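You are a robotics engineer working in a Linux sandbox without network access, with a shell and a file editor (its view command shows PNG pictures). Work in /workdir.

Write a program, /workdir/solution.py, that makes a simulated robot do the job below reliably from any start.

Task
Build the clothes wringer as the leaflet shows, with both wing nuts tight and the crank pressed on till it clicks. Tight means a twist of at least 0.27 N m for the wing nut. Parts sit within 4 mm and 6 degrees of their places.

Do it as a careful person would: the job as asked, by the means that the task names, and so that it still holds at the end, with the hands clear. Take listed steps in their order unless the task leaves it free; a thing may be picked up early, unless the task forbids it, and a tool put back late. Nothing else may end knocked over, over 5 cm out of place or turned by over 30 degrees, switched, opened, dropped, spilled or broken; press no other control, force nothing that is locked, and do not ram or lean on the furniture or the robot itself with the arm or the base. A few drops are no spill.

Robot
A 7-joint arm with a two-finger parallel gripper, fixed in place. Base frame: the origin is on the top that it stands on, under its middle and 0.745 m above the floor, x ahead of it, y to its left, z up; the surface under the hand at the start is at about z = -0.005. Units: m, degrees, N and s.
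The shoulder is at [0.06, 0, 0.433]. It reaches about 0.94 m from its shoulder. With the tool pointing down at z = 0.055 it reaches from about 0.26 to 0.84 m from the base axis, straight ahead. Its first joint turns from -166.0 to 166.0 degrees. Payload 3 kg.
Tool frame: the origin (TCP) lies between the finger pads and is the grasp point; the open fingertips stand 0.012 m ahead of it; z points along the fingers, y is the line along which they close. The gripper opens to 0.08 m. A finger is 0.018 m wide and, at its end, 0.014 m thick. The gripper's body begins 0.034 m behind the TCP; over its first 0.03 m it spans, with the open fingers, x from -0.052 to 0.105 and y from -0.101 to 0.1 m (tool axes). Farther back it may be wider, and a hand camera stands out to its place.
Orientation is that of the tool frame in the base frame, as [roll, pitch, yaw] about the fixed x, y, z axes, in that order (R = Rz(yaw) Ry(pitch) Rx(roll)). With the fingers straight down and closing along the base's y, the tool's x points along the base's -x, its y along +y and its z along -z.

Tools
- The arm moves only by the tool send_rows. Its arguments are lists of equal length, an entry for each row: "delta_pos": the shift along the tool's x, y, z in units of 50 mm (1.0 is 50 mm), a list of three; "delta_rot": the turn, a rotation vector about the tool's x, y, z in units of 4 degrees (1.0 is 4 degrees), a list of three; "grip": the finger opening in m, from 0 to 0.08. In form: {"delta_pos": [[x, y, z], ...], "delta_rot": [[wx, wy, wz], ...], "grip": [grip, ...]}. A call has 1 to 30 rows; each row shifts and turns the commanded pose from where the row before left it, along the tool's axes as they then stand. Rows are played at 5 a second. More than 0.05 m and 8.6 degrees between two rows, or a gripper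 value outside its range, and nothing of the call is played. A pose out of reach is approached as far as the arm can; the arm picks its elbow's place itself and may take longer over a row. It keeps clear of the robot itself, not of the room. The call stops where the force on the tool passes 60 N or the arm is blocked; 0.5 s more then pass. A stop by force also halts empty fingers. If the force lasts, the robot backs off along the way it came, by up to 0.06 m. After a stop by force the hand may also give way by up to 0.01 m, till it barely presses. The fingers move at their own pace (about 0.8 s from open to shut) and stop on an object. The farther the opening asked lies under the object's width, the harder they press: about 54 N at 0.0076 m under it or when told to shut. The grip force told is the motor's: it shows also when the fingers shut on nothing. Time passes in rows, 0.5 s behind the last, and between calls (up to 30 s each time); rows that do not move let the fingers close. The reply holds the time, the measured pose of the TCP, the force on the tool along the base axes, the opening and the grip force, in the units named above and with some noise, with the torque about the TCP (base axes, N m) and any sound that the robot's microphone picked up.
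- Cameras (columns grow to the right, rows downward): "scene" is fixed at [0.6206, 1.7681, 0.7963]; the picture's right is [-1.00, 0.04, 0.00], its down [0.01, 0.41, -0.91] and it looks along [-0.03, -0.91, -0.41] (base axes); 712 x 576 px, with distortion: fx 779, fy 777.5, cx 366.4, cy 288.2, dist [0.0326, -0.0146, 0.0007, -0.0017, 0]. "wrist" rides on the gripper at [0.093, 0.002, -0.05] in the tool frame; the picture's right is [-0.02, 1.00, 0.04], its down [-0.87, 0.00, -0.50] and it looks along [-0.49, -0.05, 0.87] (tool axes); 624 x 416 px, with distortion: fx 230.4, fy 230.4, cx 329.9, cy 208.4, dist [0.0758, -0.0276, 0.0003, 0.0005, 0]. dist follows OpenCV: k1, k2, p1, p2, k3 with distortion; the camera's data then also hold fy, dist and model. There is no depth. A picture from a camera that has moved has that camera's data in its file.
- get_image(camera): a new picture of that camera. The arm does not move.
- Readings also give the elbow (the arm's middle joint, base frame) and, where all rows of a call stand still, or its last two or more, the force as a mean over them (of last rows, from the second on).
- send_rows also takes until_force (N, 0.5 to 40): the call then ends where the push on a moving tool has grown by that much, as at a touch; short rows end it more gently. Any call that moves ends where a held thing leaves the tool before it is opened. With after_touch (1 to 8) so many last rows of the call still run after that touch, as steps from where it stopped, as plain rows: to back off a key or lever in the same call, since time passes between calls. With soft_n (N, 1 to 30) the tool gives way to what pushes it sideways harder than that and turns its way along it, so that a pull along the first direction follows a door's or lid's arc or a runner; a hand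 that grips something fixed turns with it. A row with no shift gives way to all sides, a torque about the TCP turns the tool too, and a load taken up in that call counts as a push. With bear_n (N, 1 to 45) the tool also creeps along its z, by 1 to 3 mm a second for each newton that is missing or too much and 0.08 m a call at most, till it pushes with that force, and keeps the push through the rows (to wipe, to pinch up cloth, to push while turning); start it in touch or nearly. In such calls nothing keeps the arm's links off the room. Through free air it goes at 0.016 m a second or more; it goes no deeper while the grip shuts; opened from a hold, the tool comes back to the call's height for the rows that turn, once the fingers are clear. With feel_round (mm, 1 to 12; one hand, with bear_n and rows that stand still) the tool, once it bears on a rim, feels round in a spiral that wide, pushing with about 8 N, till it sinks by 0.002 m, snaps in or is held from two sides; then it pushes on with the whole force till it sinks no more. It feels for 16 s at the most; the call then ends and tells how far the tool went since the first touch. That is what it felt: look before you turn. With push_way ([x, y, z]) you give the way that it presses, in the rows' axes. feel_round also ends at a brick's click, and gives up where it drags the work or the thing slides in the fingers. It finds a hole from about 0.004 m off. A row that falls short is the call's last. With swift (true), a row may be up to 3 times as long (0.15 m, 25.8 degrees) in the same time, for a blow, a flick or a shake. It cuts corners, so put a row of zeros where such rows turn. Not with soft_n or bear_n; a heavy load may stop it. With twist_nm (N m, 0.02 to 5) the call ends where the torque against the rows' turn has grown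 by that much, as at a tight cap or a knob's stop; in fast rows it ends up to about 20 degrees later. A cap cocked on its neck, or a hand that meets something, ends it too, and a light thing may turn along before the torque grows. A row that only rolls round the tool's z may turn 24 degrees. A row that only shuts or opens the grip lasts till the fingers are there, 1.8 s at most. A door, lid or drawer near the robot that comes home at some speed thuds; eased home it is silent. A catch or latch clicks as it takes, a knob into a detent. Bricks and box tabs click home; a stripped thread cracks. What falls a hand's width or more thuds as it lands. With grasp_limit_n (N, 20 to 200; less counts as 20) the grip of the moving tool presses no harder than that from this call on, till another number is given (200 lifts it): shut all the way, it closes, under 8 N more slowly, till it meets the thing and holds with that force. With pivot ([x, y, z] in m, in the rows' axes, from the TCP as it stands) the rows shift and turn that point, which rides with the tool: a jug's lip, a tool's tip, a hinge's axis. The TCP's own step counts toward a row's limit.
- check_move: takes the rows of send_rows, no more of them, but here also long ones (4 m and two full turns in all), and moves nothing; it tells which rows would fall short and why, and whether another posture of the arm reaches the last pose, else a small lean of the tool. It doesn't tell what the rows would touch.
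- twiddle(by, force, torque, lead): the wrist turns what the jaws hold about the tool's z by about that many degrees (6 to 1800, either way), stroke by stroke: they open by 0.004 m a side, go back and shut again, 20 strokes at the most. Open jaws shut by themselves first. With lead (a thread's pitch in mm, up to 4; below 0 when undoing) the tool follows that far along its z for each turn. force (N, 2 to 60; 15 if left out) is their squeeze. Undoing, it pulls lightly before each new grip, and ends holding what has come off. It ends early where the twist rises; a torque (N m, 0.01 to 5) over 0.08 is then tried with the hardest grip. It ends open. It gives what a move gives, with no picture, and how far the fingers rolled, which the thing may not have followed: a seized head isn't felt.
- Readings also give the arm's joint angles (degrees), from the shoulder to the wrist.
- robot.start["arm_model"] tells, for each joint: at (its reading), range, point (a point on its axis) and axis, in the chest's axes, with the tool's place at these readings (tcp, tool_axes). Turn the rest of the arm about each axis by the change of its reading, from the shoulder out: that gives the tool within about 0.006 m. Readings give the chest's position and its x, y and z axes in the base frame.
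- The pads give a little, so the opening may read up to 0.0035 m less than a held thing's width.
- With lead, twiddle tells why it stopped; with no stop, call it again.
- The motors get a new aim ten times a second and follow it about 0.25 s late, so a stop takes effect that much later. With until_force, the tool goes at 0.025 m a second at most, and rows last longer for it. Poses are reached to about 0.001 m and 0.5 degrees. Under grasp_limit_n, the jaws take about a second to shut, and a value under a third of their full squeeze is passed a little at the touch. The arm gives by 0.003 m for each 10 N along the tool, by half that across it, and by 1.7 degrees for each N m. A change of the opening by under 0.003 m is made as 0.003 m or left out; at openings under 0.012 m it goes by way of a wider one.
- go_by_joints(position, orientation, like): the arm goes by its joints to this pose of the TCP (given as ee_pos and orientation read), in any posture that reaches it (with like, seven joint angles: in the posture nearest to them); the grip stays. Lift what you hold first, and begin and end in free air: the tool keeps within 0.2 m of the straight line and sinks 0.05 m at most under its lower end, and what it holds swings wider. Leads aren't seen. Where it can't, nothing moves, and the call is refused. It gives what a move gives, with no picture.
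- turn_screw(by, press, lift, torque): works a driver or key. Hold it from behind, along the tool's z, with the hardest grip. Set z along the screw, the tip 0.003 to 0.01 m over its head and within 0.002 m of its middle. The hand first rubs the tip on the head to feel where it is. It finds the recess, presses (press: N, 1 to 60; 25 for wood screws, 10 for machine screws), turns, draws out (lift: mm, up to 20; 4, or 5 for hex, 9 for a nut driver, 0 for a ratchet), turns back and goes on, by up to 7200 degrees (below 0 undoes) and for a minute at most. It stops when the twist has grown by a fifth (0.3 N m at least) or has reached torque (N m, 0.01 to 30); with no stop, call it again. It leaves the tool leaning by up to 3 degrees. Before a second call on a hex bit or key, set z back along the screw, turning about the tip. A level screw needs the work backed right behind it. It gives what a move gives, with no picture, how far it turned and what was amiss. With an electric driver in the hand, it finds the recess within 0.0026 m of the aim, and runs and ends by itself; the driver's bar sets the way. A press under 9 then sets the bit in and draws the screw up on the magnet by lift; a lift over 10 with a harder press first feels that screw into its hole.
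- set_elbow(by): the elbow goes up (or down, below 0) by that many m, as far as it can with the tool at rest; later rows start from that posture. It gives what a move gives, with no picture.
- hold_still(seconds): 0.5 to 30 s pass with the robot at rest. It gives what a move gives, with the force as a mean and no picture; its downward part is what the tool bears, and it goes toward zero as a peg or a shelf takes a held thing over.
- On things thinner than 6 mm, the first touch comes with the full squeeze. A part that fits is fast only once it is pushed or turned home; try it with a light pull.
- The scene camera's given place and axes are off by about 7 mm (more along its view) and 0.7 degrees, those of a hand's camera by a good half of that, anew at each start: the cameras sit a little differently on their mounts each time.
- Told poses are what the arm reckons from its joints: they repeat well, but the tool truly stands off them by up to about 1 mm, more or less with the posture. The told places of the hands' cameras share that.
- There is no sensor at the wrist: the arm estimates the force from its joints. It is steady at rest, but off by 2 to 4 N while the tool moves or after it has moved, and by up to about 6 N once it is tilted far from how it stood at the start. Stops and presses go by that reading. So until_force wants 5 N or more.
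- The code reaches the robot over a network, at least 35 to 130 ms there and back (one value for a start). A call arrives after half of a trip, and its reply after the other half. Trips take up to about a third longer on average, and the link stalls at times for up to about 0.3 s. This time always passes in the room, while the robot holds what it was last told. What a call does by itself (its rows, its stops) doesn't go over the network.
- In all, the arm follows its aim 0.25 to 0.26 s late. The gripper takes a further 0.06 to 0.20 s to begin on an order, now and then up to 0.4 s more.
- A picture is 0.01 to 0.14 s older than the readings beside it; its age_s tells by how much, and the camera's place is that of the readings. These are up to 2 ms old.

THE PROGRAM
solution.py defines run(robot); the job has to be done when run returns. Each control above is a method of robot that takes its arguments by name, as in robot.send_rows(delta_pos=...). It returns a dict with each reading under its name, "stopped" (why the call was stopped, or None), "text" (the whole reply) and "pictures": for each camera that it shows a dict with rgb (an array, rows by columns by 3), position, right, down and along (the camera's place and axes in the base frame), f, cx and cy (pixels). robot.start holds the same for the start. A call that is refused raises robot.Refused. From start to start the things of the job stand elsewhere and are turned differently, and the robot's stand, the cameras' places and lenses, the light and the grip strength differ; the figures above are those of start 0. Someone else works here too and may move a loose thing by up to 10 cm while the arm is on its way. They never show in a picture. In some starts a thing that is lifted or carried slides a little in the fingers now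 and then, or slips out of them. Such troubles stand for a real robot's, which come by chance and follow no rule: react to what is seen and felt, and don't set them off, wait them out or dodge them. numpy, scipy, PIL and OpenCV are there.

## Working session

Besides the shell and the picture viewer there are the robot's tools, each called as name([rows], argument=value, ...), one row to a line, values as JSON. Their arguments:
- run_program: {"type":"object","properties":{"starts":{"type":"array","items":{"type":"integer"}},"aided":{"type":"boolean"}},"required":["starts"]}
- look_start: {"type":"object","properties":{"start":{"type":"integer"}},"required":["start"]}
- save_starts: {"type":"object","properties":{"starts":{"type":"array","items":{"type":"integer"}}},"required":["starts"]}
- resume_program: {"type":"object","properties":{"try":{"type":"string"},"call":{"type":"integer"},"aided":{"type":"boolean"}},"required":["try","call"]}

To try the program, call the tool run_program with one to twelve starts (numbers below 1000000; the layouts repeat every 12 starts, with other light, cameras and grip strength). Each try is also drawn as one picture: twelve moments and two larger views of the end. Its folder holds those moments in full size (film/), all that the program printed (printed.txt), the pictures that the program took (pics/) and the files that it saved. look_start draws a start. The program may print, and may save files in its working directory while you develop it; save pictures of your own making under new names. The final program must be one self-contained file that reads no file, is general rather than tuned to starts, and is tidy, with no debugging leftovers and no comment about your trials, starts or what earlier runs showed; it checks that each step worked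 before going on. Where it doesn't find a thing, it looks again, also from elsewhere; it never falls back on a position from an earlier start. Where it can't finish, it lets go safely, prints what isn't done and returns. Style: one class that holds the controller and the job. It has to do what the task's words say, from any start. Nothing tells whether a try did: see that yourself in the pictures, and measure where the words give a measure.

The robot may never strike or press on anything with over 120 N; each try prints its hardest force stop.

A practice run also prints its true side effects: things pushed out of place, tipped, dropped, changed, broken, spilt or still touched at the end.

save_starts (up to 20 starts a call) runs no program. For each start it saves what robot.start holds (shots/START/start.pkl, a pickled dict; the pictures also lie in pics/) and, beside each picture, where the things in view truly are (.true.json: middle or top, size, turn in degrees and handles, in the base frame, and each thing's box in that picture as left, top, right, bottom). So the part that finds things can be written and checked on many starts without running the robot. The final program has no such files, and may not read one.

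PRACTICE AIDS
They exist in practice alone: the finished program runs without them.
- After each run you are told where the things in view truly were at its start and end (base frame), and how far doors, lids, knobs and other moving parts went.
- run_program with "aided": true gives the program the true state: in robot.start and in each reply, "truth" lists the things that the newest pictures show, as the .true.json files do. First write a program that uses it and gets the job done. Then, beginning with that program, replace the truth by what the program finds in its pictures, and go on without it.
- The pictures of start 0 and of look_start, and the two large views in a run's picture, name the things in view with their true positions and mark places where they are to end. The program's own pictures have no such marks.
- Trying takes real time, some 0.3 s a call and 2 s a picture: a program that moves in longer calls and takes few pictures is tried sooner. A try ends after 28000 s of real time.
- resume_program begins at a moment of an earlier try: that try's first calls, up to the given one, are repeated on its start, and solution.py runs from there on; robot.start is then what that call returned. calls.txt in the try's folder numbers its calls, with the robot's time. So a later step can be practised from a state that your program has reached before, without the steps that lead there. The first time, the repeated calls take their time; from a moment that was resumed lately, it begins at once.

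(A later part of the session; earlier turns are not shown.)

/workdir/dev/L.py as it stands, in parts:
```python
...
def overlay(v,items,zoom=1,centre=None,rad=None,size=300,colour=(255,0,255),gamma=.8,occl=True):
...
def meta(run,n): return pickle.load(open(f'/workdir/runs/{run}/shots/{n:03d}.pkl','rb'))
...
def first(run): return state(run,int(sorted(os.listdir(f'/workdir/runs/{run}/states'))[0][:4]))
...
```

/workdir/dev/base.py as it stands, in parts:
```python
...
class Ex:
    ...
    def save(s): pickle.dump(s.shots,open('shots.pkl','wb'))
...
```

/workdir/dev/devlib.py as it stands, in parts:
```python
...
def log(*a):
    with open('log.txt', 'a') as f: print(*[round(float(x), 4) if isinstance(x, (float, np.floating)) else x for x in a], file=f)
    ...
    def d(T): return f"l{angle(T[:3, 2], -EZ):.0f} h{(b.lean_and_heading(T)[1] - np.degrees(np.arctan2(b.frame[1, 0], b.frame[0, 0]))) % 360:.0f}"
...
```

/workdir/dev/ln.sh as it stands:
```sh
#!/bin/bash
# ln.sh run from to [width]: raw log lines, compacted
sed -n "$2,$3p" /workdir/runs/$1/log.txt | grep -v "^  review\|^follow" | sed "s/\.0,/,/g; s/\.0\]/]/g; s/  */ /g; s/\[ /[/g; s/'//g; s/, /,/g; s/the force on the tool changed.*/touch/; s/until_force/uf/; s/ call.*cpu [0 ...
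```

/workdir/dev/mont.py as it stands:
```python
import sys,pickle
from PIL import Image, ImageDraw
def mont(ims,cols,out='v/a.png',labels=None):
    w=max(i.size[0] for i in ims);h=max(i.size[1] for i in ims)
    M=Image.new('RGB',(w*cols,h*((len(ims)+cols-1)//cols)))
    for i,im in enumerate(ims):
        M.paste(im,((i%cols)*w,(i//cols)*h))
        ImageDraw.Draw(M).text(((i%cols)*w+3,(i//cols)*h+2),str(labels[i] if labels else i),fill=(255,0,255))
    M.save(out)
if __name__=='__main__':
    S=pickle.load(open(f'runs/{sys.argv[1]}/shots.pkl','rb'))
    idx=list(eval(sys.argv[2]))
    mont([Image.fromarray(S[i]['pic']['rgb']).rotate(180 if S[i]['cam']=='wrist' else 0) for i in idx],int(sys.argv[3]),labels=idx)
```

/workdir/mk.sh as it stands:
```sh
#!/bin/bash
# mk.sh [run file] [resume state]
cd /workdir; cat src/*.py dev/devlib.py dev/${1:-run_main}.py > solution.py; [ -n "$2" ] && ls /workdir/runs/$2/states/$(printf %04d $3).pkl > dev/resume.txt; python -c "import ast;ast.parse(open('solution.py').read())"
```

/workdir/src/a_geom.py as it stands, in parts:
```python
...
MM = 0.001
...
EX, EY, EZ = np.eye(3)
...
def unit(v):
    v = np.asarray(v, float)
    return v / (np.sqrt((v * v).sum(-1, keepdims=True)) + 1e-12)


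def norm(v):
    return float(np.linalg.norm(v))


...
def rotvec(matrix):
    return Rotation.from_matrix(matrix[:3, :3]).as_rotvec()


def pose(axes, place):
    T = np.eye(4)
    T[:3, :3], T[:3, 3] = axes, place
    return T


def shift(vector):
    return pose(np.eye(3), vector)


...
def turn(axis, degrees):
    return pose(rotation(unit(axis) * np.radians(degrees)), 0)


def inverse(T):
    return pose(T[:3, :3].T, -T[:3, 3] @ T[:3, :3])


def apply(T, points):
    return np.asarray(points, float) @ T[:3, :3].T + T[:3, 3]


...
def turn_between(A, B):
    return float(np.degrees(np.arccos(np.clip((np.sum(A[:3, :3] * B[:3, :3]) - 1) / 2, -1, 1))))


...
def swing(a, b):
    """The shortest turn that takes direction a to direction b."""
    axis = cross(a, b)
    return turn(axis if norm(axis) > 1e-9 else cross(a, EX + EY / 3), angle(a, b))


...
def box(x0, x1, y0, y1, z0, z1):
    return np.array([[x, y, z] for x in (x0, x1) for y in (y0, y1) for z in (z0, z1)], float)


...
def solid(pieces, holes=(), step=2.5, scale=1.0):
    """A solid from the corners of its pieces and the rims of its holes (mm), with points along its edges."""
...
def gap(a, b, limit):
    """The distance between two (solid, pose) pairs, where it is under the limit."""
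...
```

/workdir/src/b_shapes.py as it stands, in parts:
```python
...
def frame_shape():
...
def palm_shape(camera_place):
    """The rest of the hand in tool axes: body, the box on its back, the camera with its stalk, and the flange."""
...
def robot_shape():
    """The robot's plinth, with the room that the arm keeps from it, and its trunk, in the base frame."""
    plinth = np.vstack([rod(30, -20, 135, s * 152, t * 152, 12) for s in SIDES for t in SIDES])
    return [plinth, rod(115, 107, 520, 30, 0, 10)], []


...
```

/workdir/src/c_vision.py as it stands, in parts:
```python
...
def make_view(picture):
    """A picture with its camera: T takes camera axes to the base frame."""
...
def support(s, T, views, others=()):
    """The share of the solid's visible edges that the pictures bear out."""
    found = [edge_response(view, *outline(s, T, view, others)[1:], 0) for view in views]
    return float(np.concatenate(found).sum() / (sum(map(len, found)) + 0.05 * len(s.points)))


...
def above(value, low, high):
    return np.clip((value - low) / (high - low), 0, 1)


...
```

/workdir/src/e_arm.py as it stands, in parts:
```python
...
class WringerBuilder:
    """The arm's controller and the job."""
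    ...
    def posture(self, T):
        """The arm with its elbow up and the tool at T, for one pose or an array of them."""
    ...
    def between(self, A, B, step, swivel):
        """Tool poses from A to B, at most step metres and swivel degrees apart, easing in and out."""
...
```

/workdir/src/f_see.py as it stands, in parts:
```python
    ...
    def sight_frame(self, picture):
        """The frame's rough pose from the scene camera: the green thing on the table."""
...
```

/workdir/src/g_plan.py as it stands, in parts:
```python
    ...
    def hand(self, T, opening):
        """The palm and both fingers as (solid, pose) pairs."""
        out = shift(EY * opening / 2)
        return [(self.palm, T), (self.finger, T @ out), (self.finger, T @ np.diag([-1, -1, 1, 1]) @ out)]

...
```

```bash
cd /workdir && python - <<'EOF'
import re,glob,numpy as np
for f in sorted(glob.glob('runs/02[345]_*/log.txt')):
    if 'start34' in f: continue
    for i,l in enumerate(open(f)):
        m=re.match(r"  play (\d+) (.*) at \[(.*?)\] err \[(.*?)\] ([\d.]+) .* q (\[.*?\]) ?(.*)",l)
        if m:
            e=np.linalg.norm(np.array(m[4].split(),float))
            if (e>8 or float(m[5])>3) and 'changed by' not in m[7] and 'twist' not in m[7] and 'torque' not in m[7] or 'blocked' in m[7]: print(f[5:-8],i+1,m[1],m[2],m[3],'err',round(e),m[5],m[6].replace('.0',''),m[7][:50])
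EOF
```

```text
023_start2 121 5  342.5 131.5  65.6 err 20 0.23 [46, 26, 1, 159, -48, 17, 12] 
023_start2 131 3  342.5 132.3  65.4 err 20 0.17 [22, 29, 21, 156, -64, 26, -157] 
023_start2 140 5  344.  130.8  63.7 err 18 0.16 [55, 26, -4, 159, -39, 14, 6] 
023_start2 150 3  342.8 131.3  65.8 err 20 0.21 [30, 28, 14, 157, -59, 23, -161] 
023_start2 919 6   284.9 -183.6   24.8 err 15 0.14 [64, 63, -21, 90, -15, 62, -34] stopped in row 3: the held thing left the tool; th
023_start5 894 18   192.5 -186.3   70.9 err 12 1.55 [25, 47, 5, 106, -9, 27, -106] 
023_start9 383 6   -82.3 -182.1   70.7 err 20 0.67 [39, 56, -6, 90, -13, 28, -103] stopped in row 4: the held thing left the tool; th
023_start9 767 22  160.9 -21.6 206.9 err 270 10.96 [12, 14, 36, 141, -17, 29, -95] stopped in row 13: the held thing left the tool; t
023_start9 1026 16   214.5 -184.4   71.7 err 9 1.48 [30, 54, 28, 100, -40, 36, -61] 
024_start10 63 13   -76.1 -139.   125.7 err 166 2.24 [-6, 42, 16, 106, -7, 38, 58] stopped in row 5: the held thing left the tool; th
024_start10 485 24  240.7 -58.  155.3 err 355 61.89 [13, 20, 25, 142, -14, 26, 36] stopped in row 7: the held thing left the tool; th
024_start14 123 12 {'until_force': 10} 343.1 131.1  63.5 err 18 0.28 [44, 27, 3, 158, -49, 18, 13] 
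024_start14 128 29  342.8 131.5 114.4 err 19 0.28 [21, 16, 26, 163, -45, 27, -172] 
024_start14 130 3  343.  130.9  64.5 err 19 0.47 [29, 28, 16, 157, -60, 23, -160] 
024_start14 137 12 {'until_force': 10} 343.3 131.2  64.  err 18 0.34 [64, 26, -10, 161, -27, 12, -3] 
024_start14 142 28  343.2 131.6 113.2 err 17 0.27 [31, 15, 18, 163, -40, 25, -176] 
024_start14 144 3  343.1 131.1  64.2 err 18 0.2 [39, 27, 7, 158, -53, 19, -165] 
024_start4 375 23  221.  -31.3 215.7 err 330 14.96 [74, 17, -14, 129, 2, 50, -12] stopped in row 13: the held thing left the tool; t
024_start4 448 22  -267.3 -119.1  109.9 err 170 40.22 [10, 59, 4, 76, 27, 49, -118] stopped in row 12: the held thing left the tool; t
024_start4 1104 11   140.9 -154.9  116.5 err 163 19.46 [45, 47, 5, 94, 2, 59, -99] stopped in row 5: the held thing left the tool; th
025_start24 384 2 {'grasp_limit_n': 200} -421.8  -98.7   25.4 err 9 0.29 [-31, 85, 27, 50, -7, 34, -70] 
025_start24 413 2 {'grasp_limit_n': 200} -417.7  -98.3   26.1 err 8 0.82 [-28, 84, 21, 50, 3, 35, -70] 
025_start25 864 8   191.3 -234.9   60.3 err 13 0.27 [28, 56, -11, 101, -70, -18, -122] stopped in row 8: the arm was blocked; the command
025_start26 136 2  344.9 131.6  50.4 err 12 0.15 [1, 40, 37, 153, -78, 39, -148] 
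025_start26 137 14 {'until_force': 9} 344.8 132.2  47.6 err 49 0.37 [2, 41, 37, 152, -79, 39, -147] 
025_start26 138 14 {'until_force': 9} 344.5 132.3   6.2 err 49 0.6 [66, 40, -11, 154, -25, 4, -181] 
025_start26 139 2 {'grasp_limit_n': 200} 344.8 132.    6.4 err 49 0.24 [66, 40, -11, 154, -25, 4, -181] 
025_start26 141 6  345.  131.8  26.  err 44 0.24 [66, 36, -11, 157, -23, 6, -183] 
025_start26 143 30  344.9 131.8  25.9 err 501 158.21 [66, 36, -11, 157, -23, 6, -183] 
025_start26 144 13  382.2 145.1   7.1 err 520 158.38 [68, 39, -5, 152, -15, 12, -169] stopped in row 6: the force on the tool passed its
025_start26 428 2 {'grasp_limit_n': 200} -424.7   -8.1   25.5 err 8 0.56 [-10, 86, -40, 52, 79, 55, 83] 
025_start26 433 28  -185.9 -150.3  107.9 err 87 21.77 [13, 66, -36, 73, 56, 73, 11] stopped in row 21: the held thing left the tool; t
025_start26 873 30   -25.3 -185.7   59.7 err 21 94.78 [13, 70, -18, 63, 31, 85, -70] stopped in row 16: the held thing left the tool; t
025_start26 928 6   -25.6 -182.3   25.6 err 14 0.22 [-3, 57, 7, 94, 21, 38, -124] stopped in row 3: the held thing left the tool; th
025_start26 960 6   -22.4 -187.    25.8 err 14 0.16 [-4, 63, 11, 81, -5, 56, -165] stopped in row 3: the held thing left the tool; th
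025_start26 1208 13   81.1 -61.6 183.7 err 17 0.78 [37, 21, -24, 132, 5, 44, -23] stopped in row 11: the held thing left the tool; t
025_start33 360 6  -407.9  -49.    30.9 err 17 0.4 [9, 78, -4, 56, -1, 31, 81] stopped in row 3: the held thing left the tool; th
025_start33 683 6  327.5 -39.8  23.8 err 16 0.25 [77, 49, -12, 133, -30, -24, 27] stopped in row 3: the held thing left the tool; th
025_start33 717 6  341.7 -63.1  21.2 err 19 0.22 [102, 51, -25, 122, -3, 14, 98] stopped in row 3: the force on the tool passed its
025_start35 424 15  188.2 -20.1 182.9 err 92 0.23 [56, 15, -9, 142, 7, 23, -14] stopped in row 11: the held thing left the tool; t
025_start35 463 15  291.9 -25.4 152.4 err 200 30.75 [77, 21, -16, 140, 18, 20, 21] stopped in row 8: the held thing left the tool; th
```

```bash
cd /workdir && cat > solution.py <<'EOF'
def run(robot):
    print(robot.start['text'][:900])
    r = robot.send_rows(delta_pos=[[0.5, 0.5, -0.1]] * 3, delta_rot=[[0, 0, 0]] * 3, grip=[0.0] * 3)
    print(r['stopped'], r['text'], list(r))
    r = robot.send_rows(delta_pos=[[-0.5, -0.5, -0.3]] * 4, delta_rot=[[0, 0, 0]] * 4, grip=[0.0] * 4)
    print(r['stopped'], r['text'])
    r = robot.send_rows(delta_pos=[[0,0,0]] * 4, delta_rot=[[0, 0, 0]] * 4, grip=[0.0] * 4)
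    print(r['stopped'], r['text'][:200])
    r = robot.check_move(delta_pos=[[-2, -2, 0]] * 2, delta_rot=[[0, 0, 0]] * 2, grip=[0.0] * 2)
    print(r['text'], list(r))
EOF
```

```text
(no output)
```

resume_program(try="025_start26", call=83)

```text
start 26: the program ran to its end; ended at 182 s after 4 calls; force stops 0; side effects: wr fork1 is still touched; picture: runs/026_start26/film.png
truly, at the start (base frame, m): drip pan middle [0.697, 0.041, 0.012], turned -57.0 degrees; drive roller middle [0.723, -0.204, 0.024], turned -57.0 degrees; top roller middle [0.673, -0.144, 0.024], turned -57.0 degrees; top bar middle [0.782, -0.35, 0.012], turned 33.0 degrees; feed shelf middle [0.583, 0.218, 0.013], turned -57.0 degrees; bearing fork middle [0.453, 0.283, 0.032], turned 17.0 degrees; pressure block middle [0.392, 0.217, 0.014], turned 90.0 degrees; coil spring middle [0.342, 0.333, 0.012], turned -67.0 degrees; cloth guide middle [0.44, 0.184, 0.013], turned -38.0 degrees; steel washer middle [0.383, 0.368, 0.01], turned -39.0 degrees; bearing fork middle [0.218, 0.208, 0.003], turned 82.0 degrees; pressure block middle [0.308, 0.199, 0.014], turned 63.0 degrees; coil spring middle [0.283, 0.316, 0.012], turned -168.0 degrees; cloth guide middle [0.532, 0.359, 0.013], turned -2.0 degrees; steel washer middle [0.45, 0.412, 0.01], turned 147.0 degrees; wringer crank middle [0.633, 0.269, 0.006], turned 114.0 degrees
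truly, at the end (base frame, m): drip pan middle [0.516, -0.008, 0.023], turned -58.0 degrees; drive roller middle [0.723, -0.204, 0.024], turned -57.0 degrees; top roller middle [0.673, -0.144, 0.024], turned -57.0 degrees; top bar middle [0.782, -0.35, 0.012], turned 33.0 degrees; feed shelf middle [0.583, 0.218, 0.013], turned -57.0 degrees; bearing fork middle [0.46, 0.08, 0.074], turned 123.0 degrees; pressure block middle [0.392, 0.217, 0.014], turned 90.0 degrees; coil spring middle [0.342, 0.334, 0.012], turned -67.0 degrees; cloth guide middle [0.44, 0.184, 0.013], turned -38.0 degrees; steel washer middle [0.383, 0.368, 0.01], turned -39.0 degrees; bearing fork middle [0.194, 0.213, 0.102], turned 50.0 degrees; pressure block middle [0.31, 0.199, 0.014], turned 58.0 degrees; coil spring middle [0.283, 0.316, 0.012], turned -168.0 degrees; cloth guide middle [0.532, 0.359, 0.013], turned -2.0 degrees; steel washer middle [0.45, 0.412, 0.01], turned 147.0 degrees; wringer crank middle [0.633, 0.269, 0.006], turned 115.0 degrees
time: 177.7
ee_pos: [0.2187, 0.2104, 0.0274]
orientation: [-179.9, 19.9, 82.4]
ft_force: [1.9, 0.0, -1.4]
moment: [-0.06, 0.26, -0.15]
opening: 0.0406
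grip_force: 59.2
joint angles: [65.7, 35.7, -10.6, 156.9, -22.9, 6.3, -183.2]
elbow: [0.177, 0.2221, 0.643]
out of reach, approached as far as the arm can: row 1 (row 1: the arm would meet the robot's body; short by 0.025 m and 0.0 degrees)
joints allow a turn about the tool's z of: [120.0, 0.0]
chest position: [0.0, 0.0001, 0.4331]
chest axes: [[1.0, 0.0, 0.0], [0.0, 1.0, 0.0], [0.0, 0.0, 1.0]]
None time: 178.9
ee_pos: [0.3037, 0.276, 0.0174]
orientation: [-179.8, 20.1, 82.5]
ft_force: [1.0, 0.5, 1.9]
moment: [-0.22, 0.24, -0.13]
opening: 0.0406
grip_force: 58.8
joint angles: [56.3, 39.7, -5.8, 140.0, -19.8, 19.0, -191.3]
elbow: [0.2139, 0.2161, 0.624]
joints allow a turn about the tool's z of: [360.0, -40.0]
chest position: [0.0, 0.0001, 0.4331]
chest axes: [[1.0, 0.0, 0.0], [0.0, 1.0, 0.0], [0.0, 0.0, 1.0]] ['stopped', 'text', 'time', 'ee_pos', 'orientation', 'ft_force', 'moment', 'opening', 'grip_force', 'joint angles', 'elbow', "joints allow a turn about the tool's z of", 'chest position', 'chest axes', 'pictures']
None time: 180.2
ee_pos: [0.1944, 0.2154, 0.1065]
orientation: [180.0, 19.8, 82.4]
ft_force: [3.5, 1.1, -0.6]
moment: [-0.06, 0.45, -0.12]
opening: 0.0406
grip_force: 59.5
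joint angles: [61.7, 15.3, -3.9, 165.4, -22.5, 18.8, -182.1]
elbow: [0.142, 0.141, 0.716]
joints allow a turn about the tool's z of: [300.0, -40.0]
chest position: [0.0, 0.0001, 0.4331]
chest axes: [[1.0, 0.0, 0.0], [0.0, 1.0, 0.0], [0.0, 0.0, 1.0]]
None time: 181.6
ee_pos: [0.1945, 0.2156, 0.1065]
orientation: [-179.9, 19.9, 82.4]
ft_force: [3.1, 0.3, 0.0]
mean force: [3.11, 0.33, 0.0]
moment: [0.03, 0.44, -0.12]
opening: 0.0406
grip_force: 59.0
join
would fall short: row 1, 2 (row 1: the arm would meet the robot's body; short by 0.128 m and 0.0 degrees; no clear posture reaches the last pose from here) ['stopped', 'text', 'would fall short', 'pictures']
```

```bash
cd /workdir && cat > dev/e1.py <<'EOF'
from L import *
b=first('025_start26'); R=b.fixed[4]
pl=(solid([robot_shape()[0][0]],step=5),np.eye(4)); tr=(solid([robot_shape()[0][1]],step=5),np.eye(4))
P=palm_shape(b.mount[:3,3])[0]
def rep(T,name):
    a=b.posture(T); w=(b.wrist, shift(a.wrist) @ swing(EZ, a.axis))
    print(name,T[:3,3]/MM,'x',T[:3,0],'z',T[:3,2],'plinth',[round(gap((solid([p],step=5),T),pl,.09)/MM) for p in P],round(gap(w,pl,.09)/MM),'trunk',[round(gap((solid([p],step=5),T),tr,.09)/MM) for p in P],round(gap(w,tr,.09)/MM),'fing',[round(gap(f,pl,.09)/MM) for f in b.hand(T,.052)[1:]],'spare',round(a.spare/MM))
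for pos in ([0.2187, 0.2104, 0.0274],[0.2187, 0.2104, 0.0074],[0.2187, 0.2104, 0.0524],[0.1944, 0.2154, 0.1065]):
    rep(pose(Rotation.from_euler('xyz',[-179.9, 19.9, 82.4],degrees=True).as_matrix(),pos),'')
for run,n in (('025_start26',24),('025_start26',25)): rep(meta(run,n)['tool'],n)
EOF
cd dev && python e1.py; cd ..; bash dev/ln.sh 024_start14 114 146 | grep -v shot | cut -c1-150 | head -24
```

```text
 [218.7 210.4  27.4] x [ 0.12  0.93 -0.34] z [-0.05 -0.34 -0.94] plinth [30, 18, 90, 81, 34, 31] 48 trunk [90, 90, 90, 90, 90, 90] 64 fing [55, 19] spare 415
 [218.7 210.4   7.4] x [ 0.12  0.93 -0.34] z [-0.05 -0.34 -0.94] plinth [30, 18, 90, 81, 34, 31] 36 trunk [90, 90, 90, 90, 90, 90] 63 fing [54, 19] spare 402
 [218.7 210.4  52.4] x [ 0.12  0.93 -0.34] z [-0.05 -0.34 -0.94] plinth [30, 18, 90, 81, 35, 38] 72 trunk [90, 89, 90, 90, 90, 90] 64 fing [56, 19] spare 429
 [194.4 215.4 106.5] x [ 0.12  0.93 -0.34] z [-0.05 -0.34 -0.94] plinth [32, 26, 90, 90, 66, 76] 90 trunk [90, 78, 90, 90, 90, 90] 60 fing [35, 21] spare 461
24 [226.7 267.   47.9] x [-0.13 -0.93  0.35] z [-0.05 -0.34 -0.94] plinth [86, 90, 28, 35, 72, 76] 74 trunk [90, 90, 90, 90, 90, 90] 90 fing [64, 69] spare 380
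25 [218.8 211.   52.5] x [ 0.12  0.93 -0.34] z [-0.04 -0.34 -0.94] plinth [31, 18, 90, 82, 35, 39] 72 trunk [90, 90, 90, 90, 90, 90] 65 fing [56, 19] spare 428
seen fork 1 [0.61,0.61,0.61] [-0.1 -0.4 0.7] 1.1 merit 0.21 seat TRUE[0.3 0.1 -0.1] tilt 0
== CHECK 2 sim 151.5
plan fork moves 3 cost 33.2 at [365.8 113.2 1.9] up [1. 0. -0.] l20 h321 > l20 h147 drop 0 w40 G[4.7 0. 28.6] 
travel [387.4 95.7 45.3] [190,109] False
 play 25 at [386.1 96. 46.4] err [0.4 -1.2 1. ] 0.13 [0.8,1.1,1.1] open 0.0457 q [46,32,8,149,-42,22,11] 
travel [343.5 131.1 45.9] [80,82] False
 play 4 at [343.7 131.4 81.7] err [-0.3 0. 0.8] 0.1 [0.7,0.7,-0.8] open 0.0457 q [42,22,6,160,-45,20,9] 
 play 12 {uf: 10} at [343.1 131.1 63.5] err [0. -0.4 18.4] 0.28 [1.8,-1,1.8] open 0.0457 q [44,27,3,158,-49,18,13] 
inspect fork merit 0.9 (0.65,0.98,0.01) moved [0.1 -0.2 0. ] 0.1 TRUE[-0.6 0.6 0.9] tilt 90
plan fork moves 3 cost 34.0 at [365.5 113.2 2. ] up [-1. -0. -0.] l20 h141 > l20 h327 drop 0 w40 G[-4.7 0. 28.6] 
travel [343.3 131.1 95.9] [150,97] False
 play 29 at [342.8 131.5 114.4] err [-0.1 -0.7 18.5] 0.28 [-0.2,-1.5,0.3] open 0.0457 q [21,16,26,163,-45,27,-172] 
travel [343.3 131.1 45.9] [116,47] False
 play 3 at [343. 130.9 64.5] err [0.3 -0.1 18.6] 0.47 [-0.5,1.4,-0.9] open 0.0457 q [29,28,16,157,-60,23,-160] 
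plan fork moves 3 cost 38.2 at [365.5 113.2 2. ] up [1. 0. -0.] l20 h321 > l20 h147 drop 0 w40 G[4.7 0. 28.6] 
travel [387.1 95.7 45.4] [66,110] False
 play 28 at [386.7 96.5 45. ] err [-0.5 -0.8 -0.4] 0.35 [1.4,0.5,0.5] open 0.0457 q [63,32,-5,152,-21,16,-4] 
travel [343.3 131.1 45.9] [80,82] False
 play 4 at [343.1 131.7 80.9] err [-0.4 -0.5 0. ] 0.17 [0.1,2.6,-0.5] open 0.0457 q [63,22,-9,162,-26,15,-4] 
 play 12 {uf: 10} at [343.3 131.2 64. ] err [-0.5 -0.6 18.1] 0.34 [-0.1,1,1.9] open 0.0457 q [64,26,-10,161,-27,12,-3] 
inspect fork merit 0.89 (0.65,0.98,0.01) moved [-0. -0.1 0. ] 0.0 TRUE[-0.7 0.7 0.9] tilt 90
plan fork moves 3 cost 39.1 at [365.4 113.3 2. ] up [-1. -0. -0.] l20 h141 > l20 h327 drop 0 w40 G[-4.7 0. 28.6] 
travel [343.1 131.1 95.9] [110,97] False
 play 28 at [343.2 131.6 113.2] err [-0.4 -0.2 17.3] 0.27 [-1.7,0.2,0.3] open 0.0457 q [31,15,18,163,-40,25,-176] 
```

```bash
cd /workdir && ls runs/026_start26/film/ && python - <<'EOF'
from PIL import Image
im=Image.open('runs/026_start26/film.png'); im.crop((0,600,1280,1000)).save('v/a.png')
EOF
```

```text
00_0s.png
01_13s.png
02_27s.png
03_33s.png
04_76s.png
05_88s.png
06_100s.png
07_115s.png
08_129s.png
09_141s.png
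10_165s.png
11_182s.png
```

View /workdir/v/a.png

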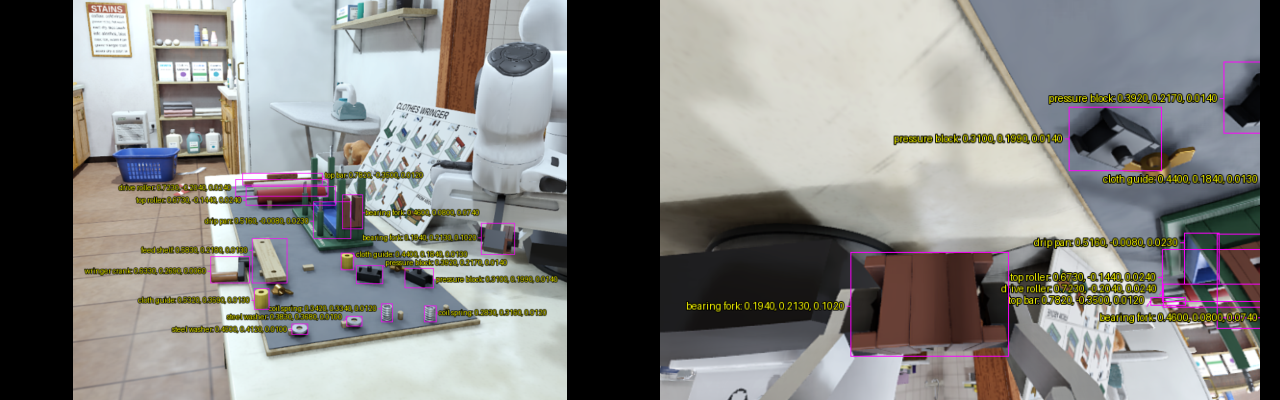

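```bash
cd /workdir && cat > dev/run_x.py <<'EOF'
def run(robot):
    import re
    b = WringerBuilder(robot); out = []; rng = np.random.default_rng(0)
    for k in range(260):
        az = rng.choice([0, 20, 38, 45, 45, 52, 70]); z = rng.choice([0.005, 0.03, 0.06, 0.09, 0.12]); lean = rng.choice([0, 15, 30]) * rng.choice([-1, 1])
        hd = az + rng.uniform(-40, 220); grip = rng.choice([0.02, 0.05]); o = turn(EZ, az)[:3, 0]
        R = turn(EZ, hd) @ turn(EY, 180 + lean)
        if R[:3, 2] @ o > 0.1: R = turn(EZ, hd) @ turn(EY, 180 - lean)
        A, B = shift(o * 0.48 + EZ * z) @ R, shift(o * 0.18 + EZ * z) @ R
        poses = b.between(b.tool, A, 0.3, 60) + [B]
        rows = [inverse(p) @ q for p, q in zip([b.tool] + poses, poses)]
        try:
            r = robot.check_move(delta_pos=[(row[:3, 3] / 0.05).tolist() for row in rows], delta_rot=[(np.degrees(rotvec(row)) / 4).tolist() for row in rows], grip=[float(grip)] * len(rows))
        except robot.Refused as e:
            print(e); continue
        out.append((A, B, grip, len(rows), r['text']))
    pickle.dump(out, open('probe.pkl', 'wb')); print(time.time() - _T0)
EOF
./mk.sh run_x
```

```text
(no output)
```

run_program(starts=[2], aided=true)

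```text
start 2: the program ran to its end; ended at 19 s after 260 calls; force stops 0; side effects: none; picture: runs/027_start2/film.png
truly, at the start (base frame, m): drip pan middle [0.697, 0.041, 0.012], turned -57.0 degrees; drive roller middle [0.723, -0.204, 0.024], turned -57.0 degrees; top roller middle [0.673, -0.144, 0.024], turned -57.0 degrees; top bar middle [0.782, -0.349, 0.012], turned 33.0 degrees; feed shelf middle [0.583, 0.218, 0.013], turned -57.0 degrees; bearing fork middle [0.453, 0.283, 0.032], turned 17.0 degrees; pressure block middle [0.392, 0.217, 0.014], turned 90.0 degrees; coil spring middle [0.342, 0.333, 0.012], turned -67.0 degrees; cloth guide middle [0.44, 0.184, 0.013], turned -38.0 degrees; steel washer middle [0.383, 0.368, 0.01], turned -39.0 degrees; bearing fork middle [0.22, 0.207, 0.003], turned 84.0 degrees; pressure block middle [0.308, 0.199, 0.014], turned 63.0 degrees; coil spring middle [0.283, 0.316, 0.012], turned -168.0 degrees; cloth guide middle [0.532, 0.359, 0.013], turned -2.0 degrees; steel washer middle [0.45, 0.412, 0.01], turned 147.0 degrees; wringer crank middle [0.633, 0.268, 0.006], turned 116.0 degrees
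truly, at the end (base frame, m): drip pan middle [0.697, 0.041, 0.012], turned -57.0 degrees; drive roller middle [0.723, -0.204, 0.024], turned -57.0 degrees; top roller middle [0.673, -0.144, 0.024], turned -57.0 degrees; top bar middle [0.782, -0.349, 0.012], turned 33.0 degrees; feed shelf middle [0.583, 0.218, 0.013], turned -57.0 degrees; bearing fork middle [0.453, 0.283, 0.032], turned 17.0 degrees; pressure block middle [0.392, 0.217, 0.014], turned 90.0 degrees; coil spring middle [0.342, 0.333, 0.012], turned -67.0 degrees; cloth guide middle [0.44, 0.184, 0.013], turned -38.0 degrees; steel washer middle [0.383, 0.368, 0.01], turned -39.0 degrees; bearing fork middle [0.22, 0.207, 0.003], turned 84.0 degrees; pressure block middle [0.308, 0.199, 0.014], turned 63.0 degrees; coil spring middle [0.283, 0.316, 0.012], turned -168.0 degrees; cloth guide middle [0.532, 0.359, 0.013], turned -2.0 degrees; steel washer middle [0.45, 0.412, 0.01], turned 147.0 degrees; wringer crank middle [0.633, 0.268, 0.006], turned 116.0 degrees
93.12268662452698
```

```bash
cd /workdir && cat > dev/e1.py <<'EOF'
from L import *
import re,collections
b=first('025_start26'); D=pickle.load(open('../runs/027_start2/probe.pkl','rb'))
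print(collections.Counter(re.sub(r'[\d.]+','#',d[4])[:150] for d in D).most_common(8))
S=[]
for A,B,g,n,t in D:
    m=re.match(r"would fall short: row (\d+) \(row \d+: (.*?); short by ([\d.]+) m and ([\d.]+)",t)
    if m and int(m[1])==n and 'body' in m[2] and float(m[4])<1:
        T=shift(unit((A-B)[:3,3])*float(m[3]))@B; S.append((T,g))
print(len(S)); pickle.dump(S,open('probe_s.pkl','wb'))
P=[solid([p],step=4) for p in palm_shape(b.mount[:3,3])[0]]
def gaps(T,g,pl):
    a=b.posture(T); w=(b.wrist, shift(a.wrist) @ swing(EZ, a.axis))
    return np.array([gap((p,T),pl,.09) for p in P]+[min(gap(f,pl,.09) for f in b.hand(T,g)[1:]),min(gap(f,pl,.09) for f in b.hand(T,.08)[1:])+.1,gap(w,pl,.09)])/MM
pl=(solid([box(-170,170,-170,170,45,95)],step=4),np.eye(4))
names=['body','box','cam','stalk','flange','upper','finger','fopen','wrist']; R=collections.defaultdict(list)
for T,g in S:
    G=gaps(T,g,pl); k=G.argmin(); az=round(np.degrees(np.arctan2(T[1,3],T[0,3])))
    R[names[k],'corner' if 30<az<60 else 'face'].append((round(T[2,3]/MM),round(G[k])))
for k in sorted(R): print(k,' '.join(f'{z}:{g}' for z,g in sorted(R[k])))
EOF
cd dev && python e1.py
```

```text
[("would fall short: row # (row #: the arm would meet the robot's body; short by # m and # degrees; no clear posture reaches the last pose from here)", 194), ("would fall short: row # (row #: the arm would meet the robot's body; short by # m and # degrees; no clear posture reaches the last pose from here; it ", 26), ('would fall short: row # (row #: joint #, # at its end (# is at the shoulder); short by # m and # degrees; no clear posture reaches the last pose from ', 16), ('would fall short: row # (row #: joint # at its end (# is at the shoulder); short by # m and # degrees; no clear posture reaches the last pose from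 her', 12), ('every row is in reach', 11), ('would fall short: row # (row #: joint #, # at its end (# is at the shoulder); short by # m and # degrees; another posture of the arm reaches the last ', 1)]
220
('body', 'corner') 5:-24 5:-24 5:-20 5:-18 5:-15 5:-13 5:2 5:15 5:18 5:20 5:28 5:31 30:-25 30:-24 30:-22 30:1 30:12 30:19 30:19 30:41 60:-10 60:-6 60:1 60:1 60:5 60:6 60:15 60:17 60:21 60:23 60:34 90:19 90:26 90:29
('body', 'face') 5:-25 5:-25 5:-24 5:-24 5:-24 5:-24 5:-24 5:-24 5:-20 5:-17 5:-14 5:-12 5:-8 5:29 5:48 30:-25 30:-24 30:-24 30:-23 30:-22 30:-19 30:-19 30:-14 30:-9 60:-14 60:-14 60:-11 60:-11 60:-6 60:-4 60:-1 60:21 60:23 60:25 60:44 90:21 90:27 90:29 90:29 90:31 90:33 90:34 90:34 90:39 90:40 90:40
('box', 'corner') 5:-21 5:-9 5:-5 5:-5 5:-3 5:4 5:9 5:14 5:21 30:-10 30:-8 30:-7 30:-7 30:-6 30:-2 30:7 30:8 30:18 30:19 30:19 60:11 60:22
('box', 'face') 5:-22 5:13 30:38 30:39 60:11 60:22 60:29
('cam', 'corner') 5:-21 5:-8 5:-5 5:5 5:36 5:37 30:-19 30:1 30:1 30:1 30:1 30:4 30:20 30:20 30:38 60:23 60:30
('cam', 'face') 5:-22 5:36 5:37 5:38 30:20 30:25 30:25 60:30 60:30 60:30 60:31
('finger', 'corner') 30:7 30:11 30:13 60:-22 60:-11 60:-11 60:-10 60:1 60:3 60:7 60:9 60:9 60:18 90:-15 90:-14 90:-13 90:-12 90:-11 90:-7 90:-4 90:-4 90:-3 90:-2 90:-1 90:-1 90:-1 90:1 90:3 90:7 90:7 90:8 90:8 90:9 90:10 90:20 90:20 90:22 90:25 90:26 90:26 90:27 90:28 120:9 120:9 120:9 120:9 120:9 120:10 120:11 120:13 120:13 120:13 120:13 120:13 120:13 120:13 120:13 120:13
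('finger', 'face') 60:25 60:30 60:32 90:5 90:10 90:12 90:18 90:18 90:20 90:27 90:47 120:13 120:13 120:15 120:15 120:15 120:29 120:30 120:38
('flange', 'corner') 5:8
('upper', 'corner') 5:19
('upper', 'face') 5:16 5:37 5:38
('wrist', 'face') 5:44
```

save_starts(starts=[34,100,101,102,103,104,105,106,107,108,109,110,111,112,113,114,115,116,117,118])

```text
shots/34: start.pkl, pics/000_scene.true.json, pics/000_wrist.true.json
shots/100: start.pkl, pics/000_scene.true.json, pics/000_wrist.true.json
shots/101: start.pkl, pics/000_scene.true.json, pics/000_wrist.true.json
shots/102: start.pkl, pics/000_scene.true.json, pics/000_wrist.true.json
shots/103: start.pkl, pics/000_scene.true.json, pics/000_wrist.true.json
shots/104: start.pkl, pics/000_scene.true.json, pics/000_wrist.true.json
shots/105: start.pkl, pics/000_scene.true.json, pics/000_wrist.true.json
shots/106: start.pkl, pics/000_scene.true.json, pics/000_wrist.true.json
shots/107: start.pkl, pics/000_scene.true.json, pics/000_wrist.true.json
shots/108: start.pkl, pics/000_scene.true.json, pics/000_wrist.true.json
shots/109: start.pkl, pics/000_scene.true.json, pics/000_wrist.true.json
shots/110: start.pkl, pics/000_scene.true.json, pics/000_wrist.true.json
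shots/111: start.pkl, pics/000_scene.true.json, pics/000_wrist.true.json
shots/112: start.pkl, pics/000_scene.true.json, pics/000_wrist.true.json
shots/113: start.pkl, pics/000_scene.true.json, pics/000_wrist.true.json
shots/114: start.pkl, pics/000_scene.true.json, pics/000_wrist.true.json
shots/115: start.pkl, pics/000_scene.true.json, pics/000_wrist.true.json
shots/116: start.pkl, pics/000_scene.true.json, pics/000_wrist.true.json
shots/117: start.pkl, pics/000_scene.true.json, pics/000_wrist.true.json
shots/118: start.pkl, pics/000_scene.true.json, pics/000_wrist.true.json
```

save_starts(starts=[119,120,121,122,123,124,125,126,127,128,129,130,131,132,133,134,135,136,137,138])

```text
shots/119: start.pkl, pics/000_scene.true.json, pics/000_wrist.true.json
shots/120: start.pkl, pics/000_scene.true.json, pics/000_wrist.true.json
shots/121: start.pkl, pics/000_scene.true.json, pics/000_wrist.true.json
shots/122: start.pkl, pics/000_scene.true.json, pics/000_wrist.true.json
shots/123: start.pkl, pics/000_scene.true.json, pics/000_wrist.true.json
shots/124: start.pkl, pics/000_scene.true.json, pics/000_wrist.true.json
shots/125: start.pkl, pics/000_scene.true.json, pics/000_wrist.true.json
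shots/126: start.pkl, pics/000_scene.true.json, pics/000_wrist.true.json
shots/127: start.pkl, pics/000_scene.true.json, pics/000_wrist.true.json
shots/128: start.pkl, pics/000_scene.true.json, pics/000_wrist.true.json
shots/129: start.pkl, pics/000_scene.true.json, pics/000_wrist.true.json
shots/130: start.pkl, pics/000_scene.true.json, pics/000_wrist.true.json
shots/131: start.pkl, pics/000_scene.true.json, pics/000_wrist.true.json
shots/132: start.pkl, pics/000_scene.true.json, pics/000_wrist.true.json
shots/133: start.pkl, pics/000_scene.true.json, pics/000_wrist.true.json
shots/134: start.pkl, pics/000_scene.true.json, pics/000_wrist.true.json
shots/135: start.pkl, pics/000_scene.true.json, pics/000_wrist.true.json
shots/136: start.pkl, pics/000_scene.true.json, pics/000_wrist.true.json
shots/137: start.pkl, pics/000_scene.true.json, pics/000_wrist.true.json
shots/138: start.pkl, pics/000_scene.true.json, pics/000_wrist.true.json
```

```bash
cd /workdir && cat > dev/t_sf.py <<'EOF'
from L import *
ref={k%12:first(f'025_start{k}').site for k in range(24,36) if k!=34}; ref[10]=first('024_start10').site
R=[]
for k in [34]+list(range(100,139)):
    st=pickle.load(open(f'/workdir/shots/{k}/start.pkl','rb')); b=WringerBuilder(Record(start=st)); t=time.time()
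    F=b.sight_frame(st['pictures']['scene']); v=make_view(st['pictures']['scene']); s=solid(*frame_shape(),step=5)
    R.append(f"{k}({k%12}): {norm((F-ref[k%12])[:2,3])/MM:.0f}mm {turn_between(F,ref[k%12]):.0f}d {support(s,F,[v]):.2f}" if F is not None else f'{k} NONE')
print(' | '.join(R),time.time()-t)
EOF
cd dev; python t_sf.py
```

```text
34(10): 160mm 102d 0.20 | 100(4): 19mm 1d 0.43 | 101(5): 15mm 1d 0.56 | 102(6): 80mm 1d 0.30 | 103(7): 15mm 1d 0.45 | 104(8): 14mm 0d 0.47 | 105(9): 14mm 0d 0.48 | 106(10): 32mm 2d 0.38 | 107(11): 35mm 1d 0.53 | 108(0): 27mm 1d 0.44 | 109(1): 9mm 2d 0.44 | 110(2): 4mm 1d 0.49 | 111(3): 31mm 1d 0.44 | 112(4): 31mm 0d 0.50 | 113(5): 11mm 0d 0.50 | 114(6): 0mm 1d 0.53 | 115(7): 34mm 0d 0.51 | 116(8): 9mm 0d 0.46 | 117(9): 10mm 1d 0.44 | 118(10): 48mm 1d 0.42 | 119(11): 6mm 0d 0.47 | 120(0): 41mm 1d 0.47 | 121(1): 9mm 1d 0.43 | 122(2): 26mm 0d 0.51 | 123(3): 6mm 1d 0.48 | 124(4): 5mm 2d 0.35 | 125(5): 25mm 1d 0.54 | 126(6): 13mm 1d 0.53 | 127(7): 17mm 0d 0.47 | 128(8): 17mm 0d 0.41 | 129(9): 30mm 1d 0.43 | 130(10): 46mm 1d 0.42 | 131(11): 10mm 0d 0.53 | 132(0): 10mm 1d 0.54 | 133(1): 21mm 1d 0.51 | 134(2): 32mm 2d 0.36 | 135(3): 15mm 0d 0.52 | 136(4): 16mm 1d 0.33 | 137(5): 33mm 2d 0.39 | 138(6): 56mm 1d 0.36 0.6479222774505615
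```

```bash
cd /workdir && cat > dev/e1.py <<'EOF'
from L import *
ims=[]
for k in (34,102,136,138):
    st=pickle.load(open(f'/workdir/shots/{k}/start.pkl','rb')); b=WringerBuilder(Record(start=st))
    F=b.sight_frame(st['pictures']['scene']); v=make_view(st['pictures']['scene']); s=solid(*frame_shape(),step=5)
    ims.append(overlay(v,[(s,F)],centre=apply(F,s.middle),rad=.28,size=320).rotate(180))
    r, g, bb = np.moveaxis(np.log(cv2.GaussianBlur(v.rgb.astype(np.float32), (0, 0), 1) + 8), 2, 0)
    v.rgb=(np.dstack([(g-r>.3)&(g-bb>.08),above(g-r,0,.5),above(g-bb,-.1,.3)])*255).astype(np.uint8)
    ims.append(overlay(v,[],centre=apply(F,s.middle),rad=.28,size=320).rotate(180))
    print(k,np.median(g-r),np.median(g-bb),v.T[:3,3])
mont(ims,4)
EOF
cd dev; cat mont.py; python e1.py
```

```text
import sys,pickle
from PIL import Image, ImageDraw
def mont(ims,cols,out='v/a.png',labels=None):
    w=max(i.size[0] for i in ims);h=max(i.size[1] for i in ims)
    M=Image.new('RGB',(w*cols,h*((len(ims)+cols-1)//cols)))
    for i,im in enumerate(ims):
        M.paste(im,((i%cols)*w,(i//cols)*h))
        ImageDraw.Draw(M).text(((i%cols)*w+3,(i//cols)*h+2),str(labels[i] if labels else i),fill=(255,0,255))
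    M.save(out)
if __name__=='__main__':
    S=pickle.load(open(f'runs/{sys.argv[1]}/shots.pkl','rb'))
    idx=list(eval(sys.argv[2]))
    mont([Image.fromarray(S[i]['pic']['rgb']).rotate(180 if S[i]['cam']=='wrist' else 0) for i in idx],int(sys.argv[3]),labels=idx)
34 0.044070005 -0.019649982 [0.59 1.09 0.55]
102 0.08558226 0.047590017 [0.09 1.13 0.35]
136 -0.04628253 -0.061124086 [-0.04  1.15  0.53]
138 -0.036124945 0.15551925 [-0.28  1.32  0.44]Traceback (most recent call last):
  File "/workdir/dev/e1.py", line 11, in <module>
    mont(ims,4)
    ~~~~^^^^^^^
  File "/workdir/dev/mont.py", line 9, in mont
    M.save(out)
    ~~~~~~^^^^^
    fp = builtins.open(filename, "w+b")
FileNotFoundError: [Errno 2] No such file or directory: 'v/a.png'
```

View /workdir/v/a.png

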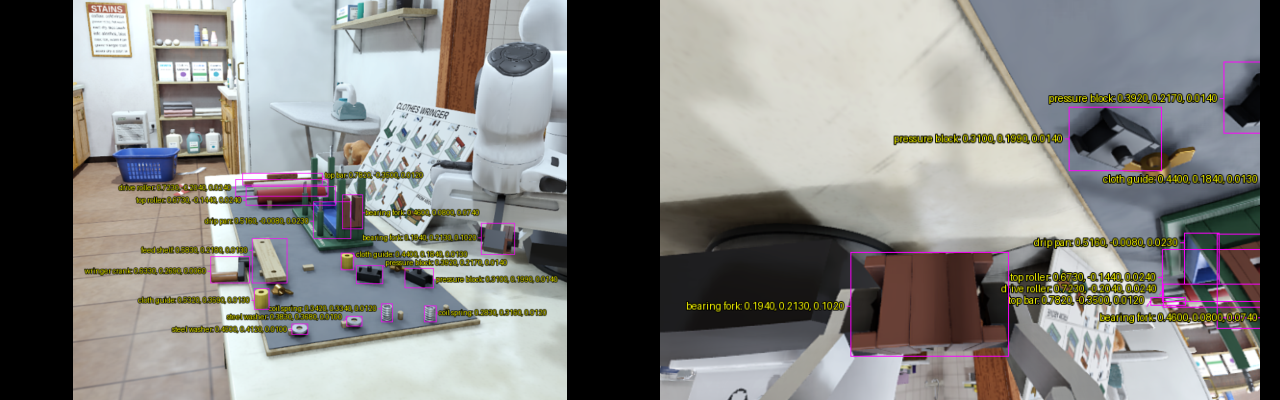

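```bash
cd /workdir && sed -i "s#out='v/a.png'#out='/workdir/v/a.png'#" dev/mont.py && python dev/e1.py >/dev/null
```

```text
(no output)
```

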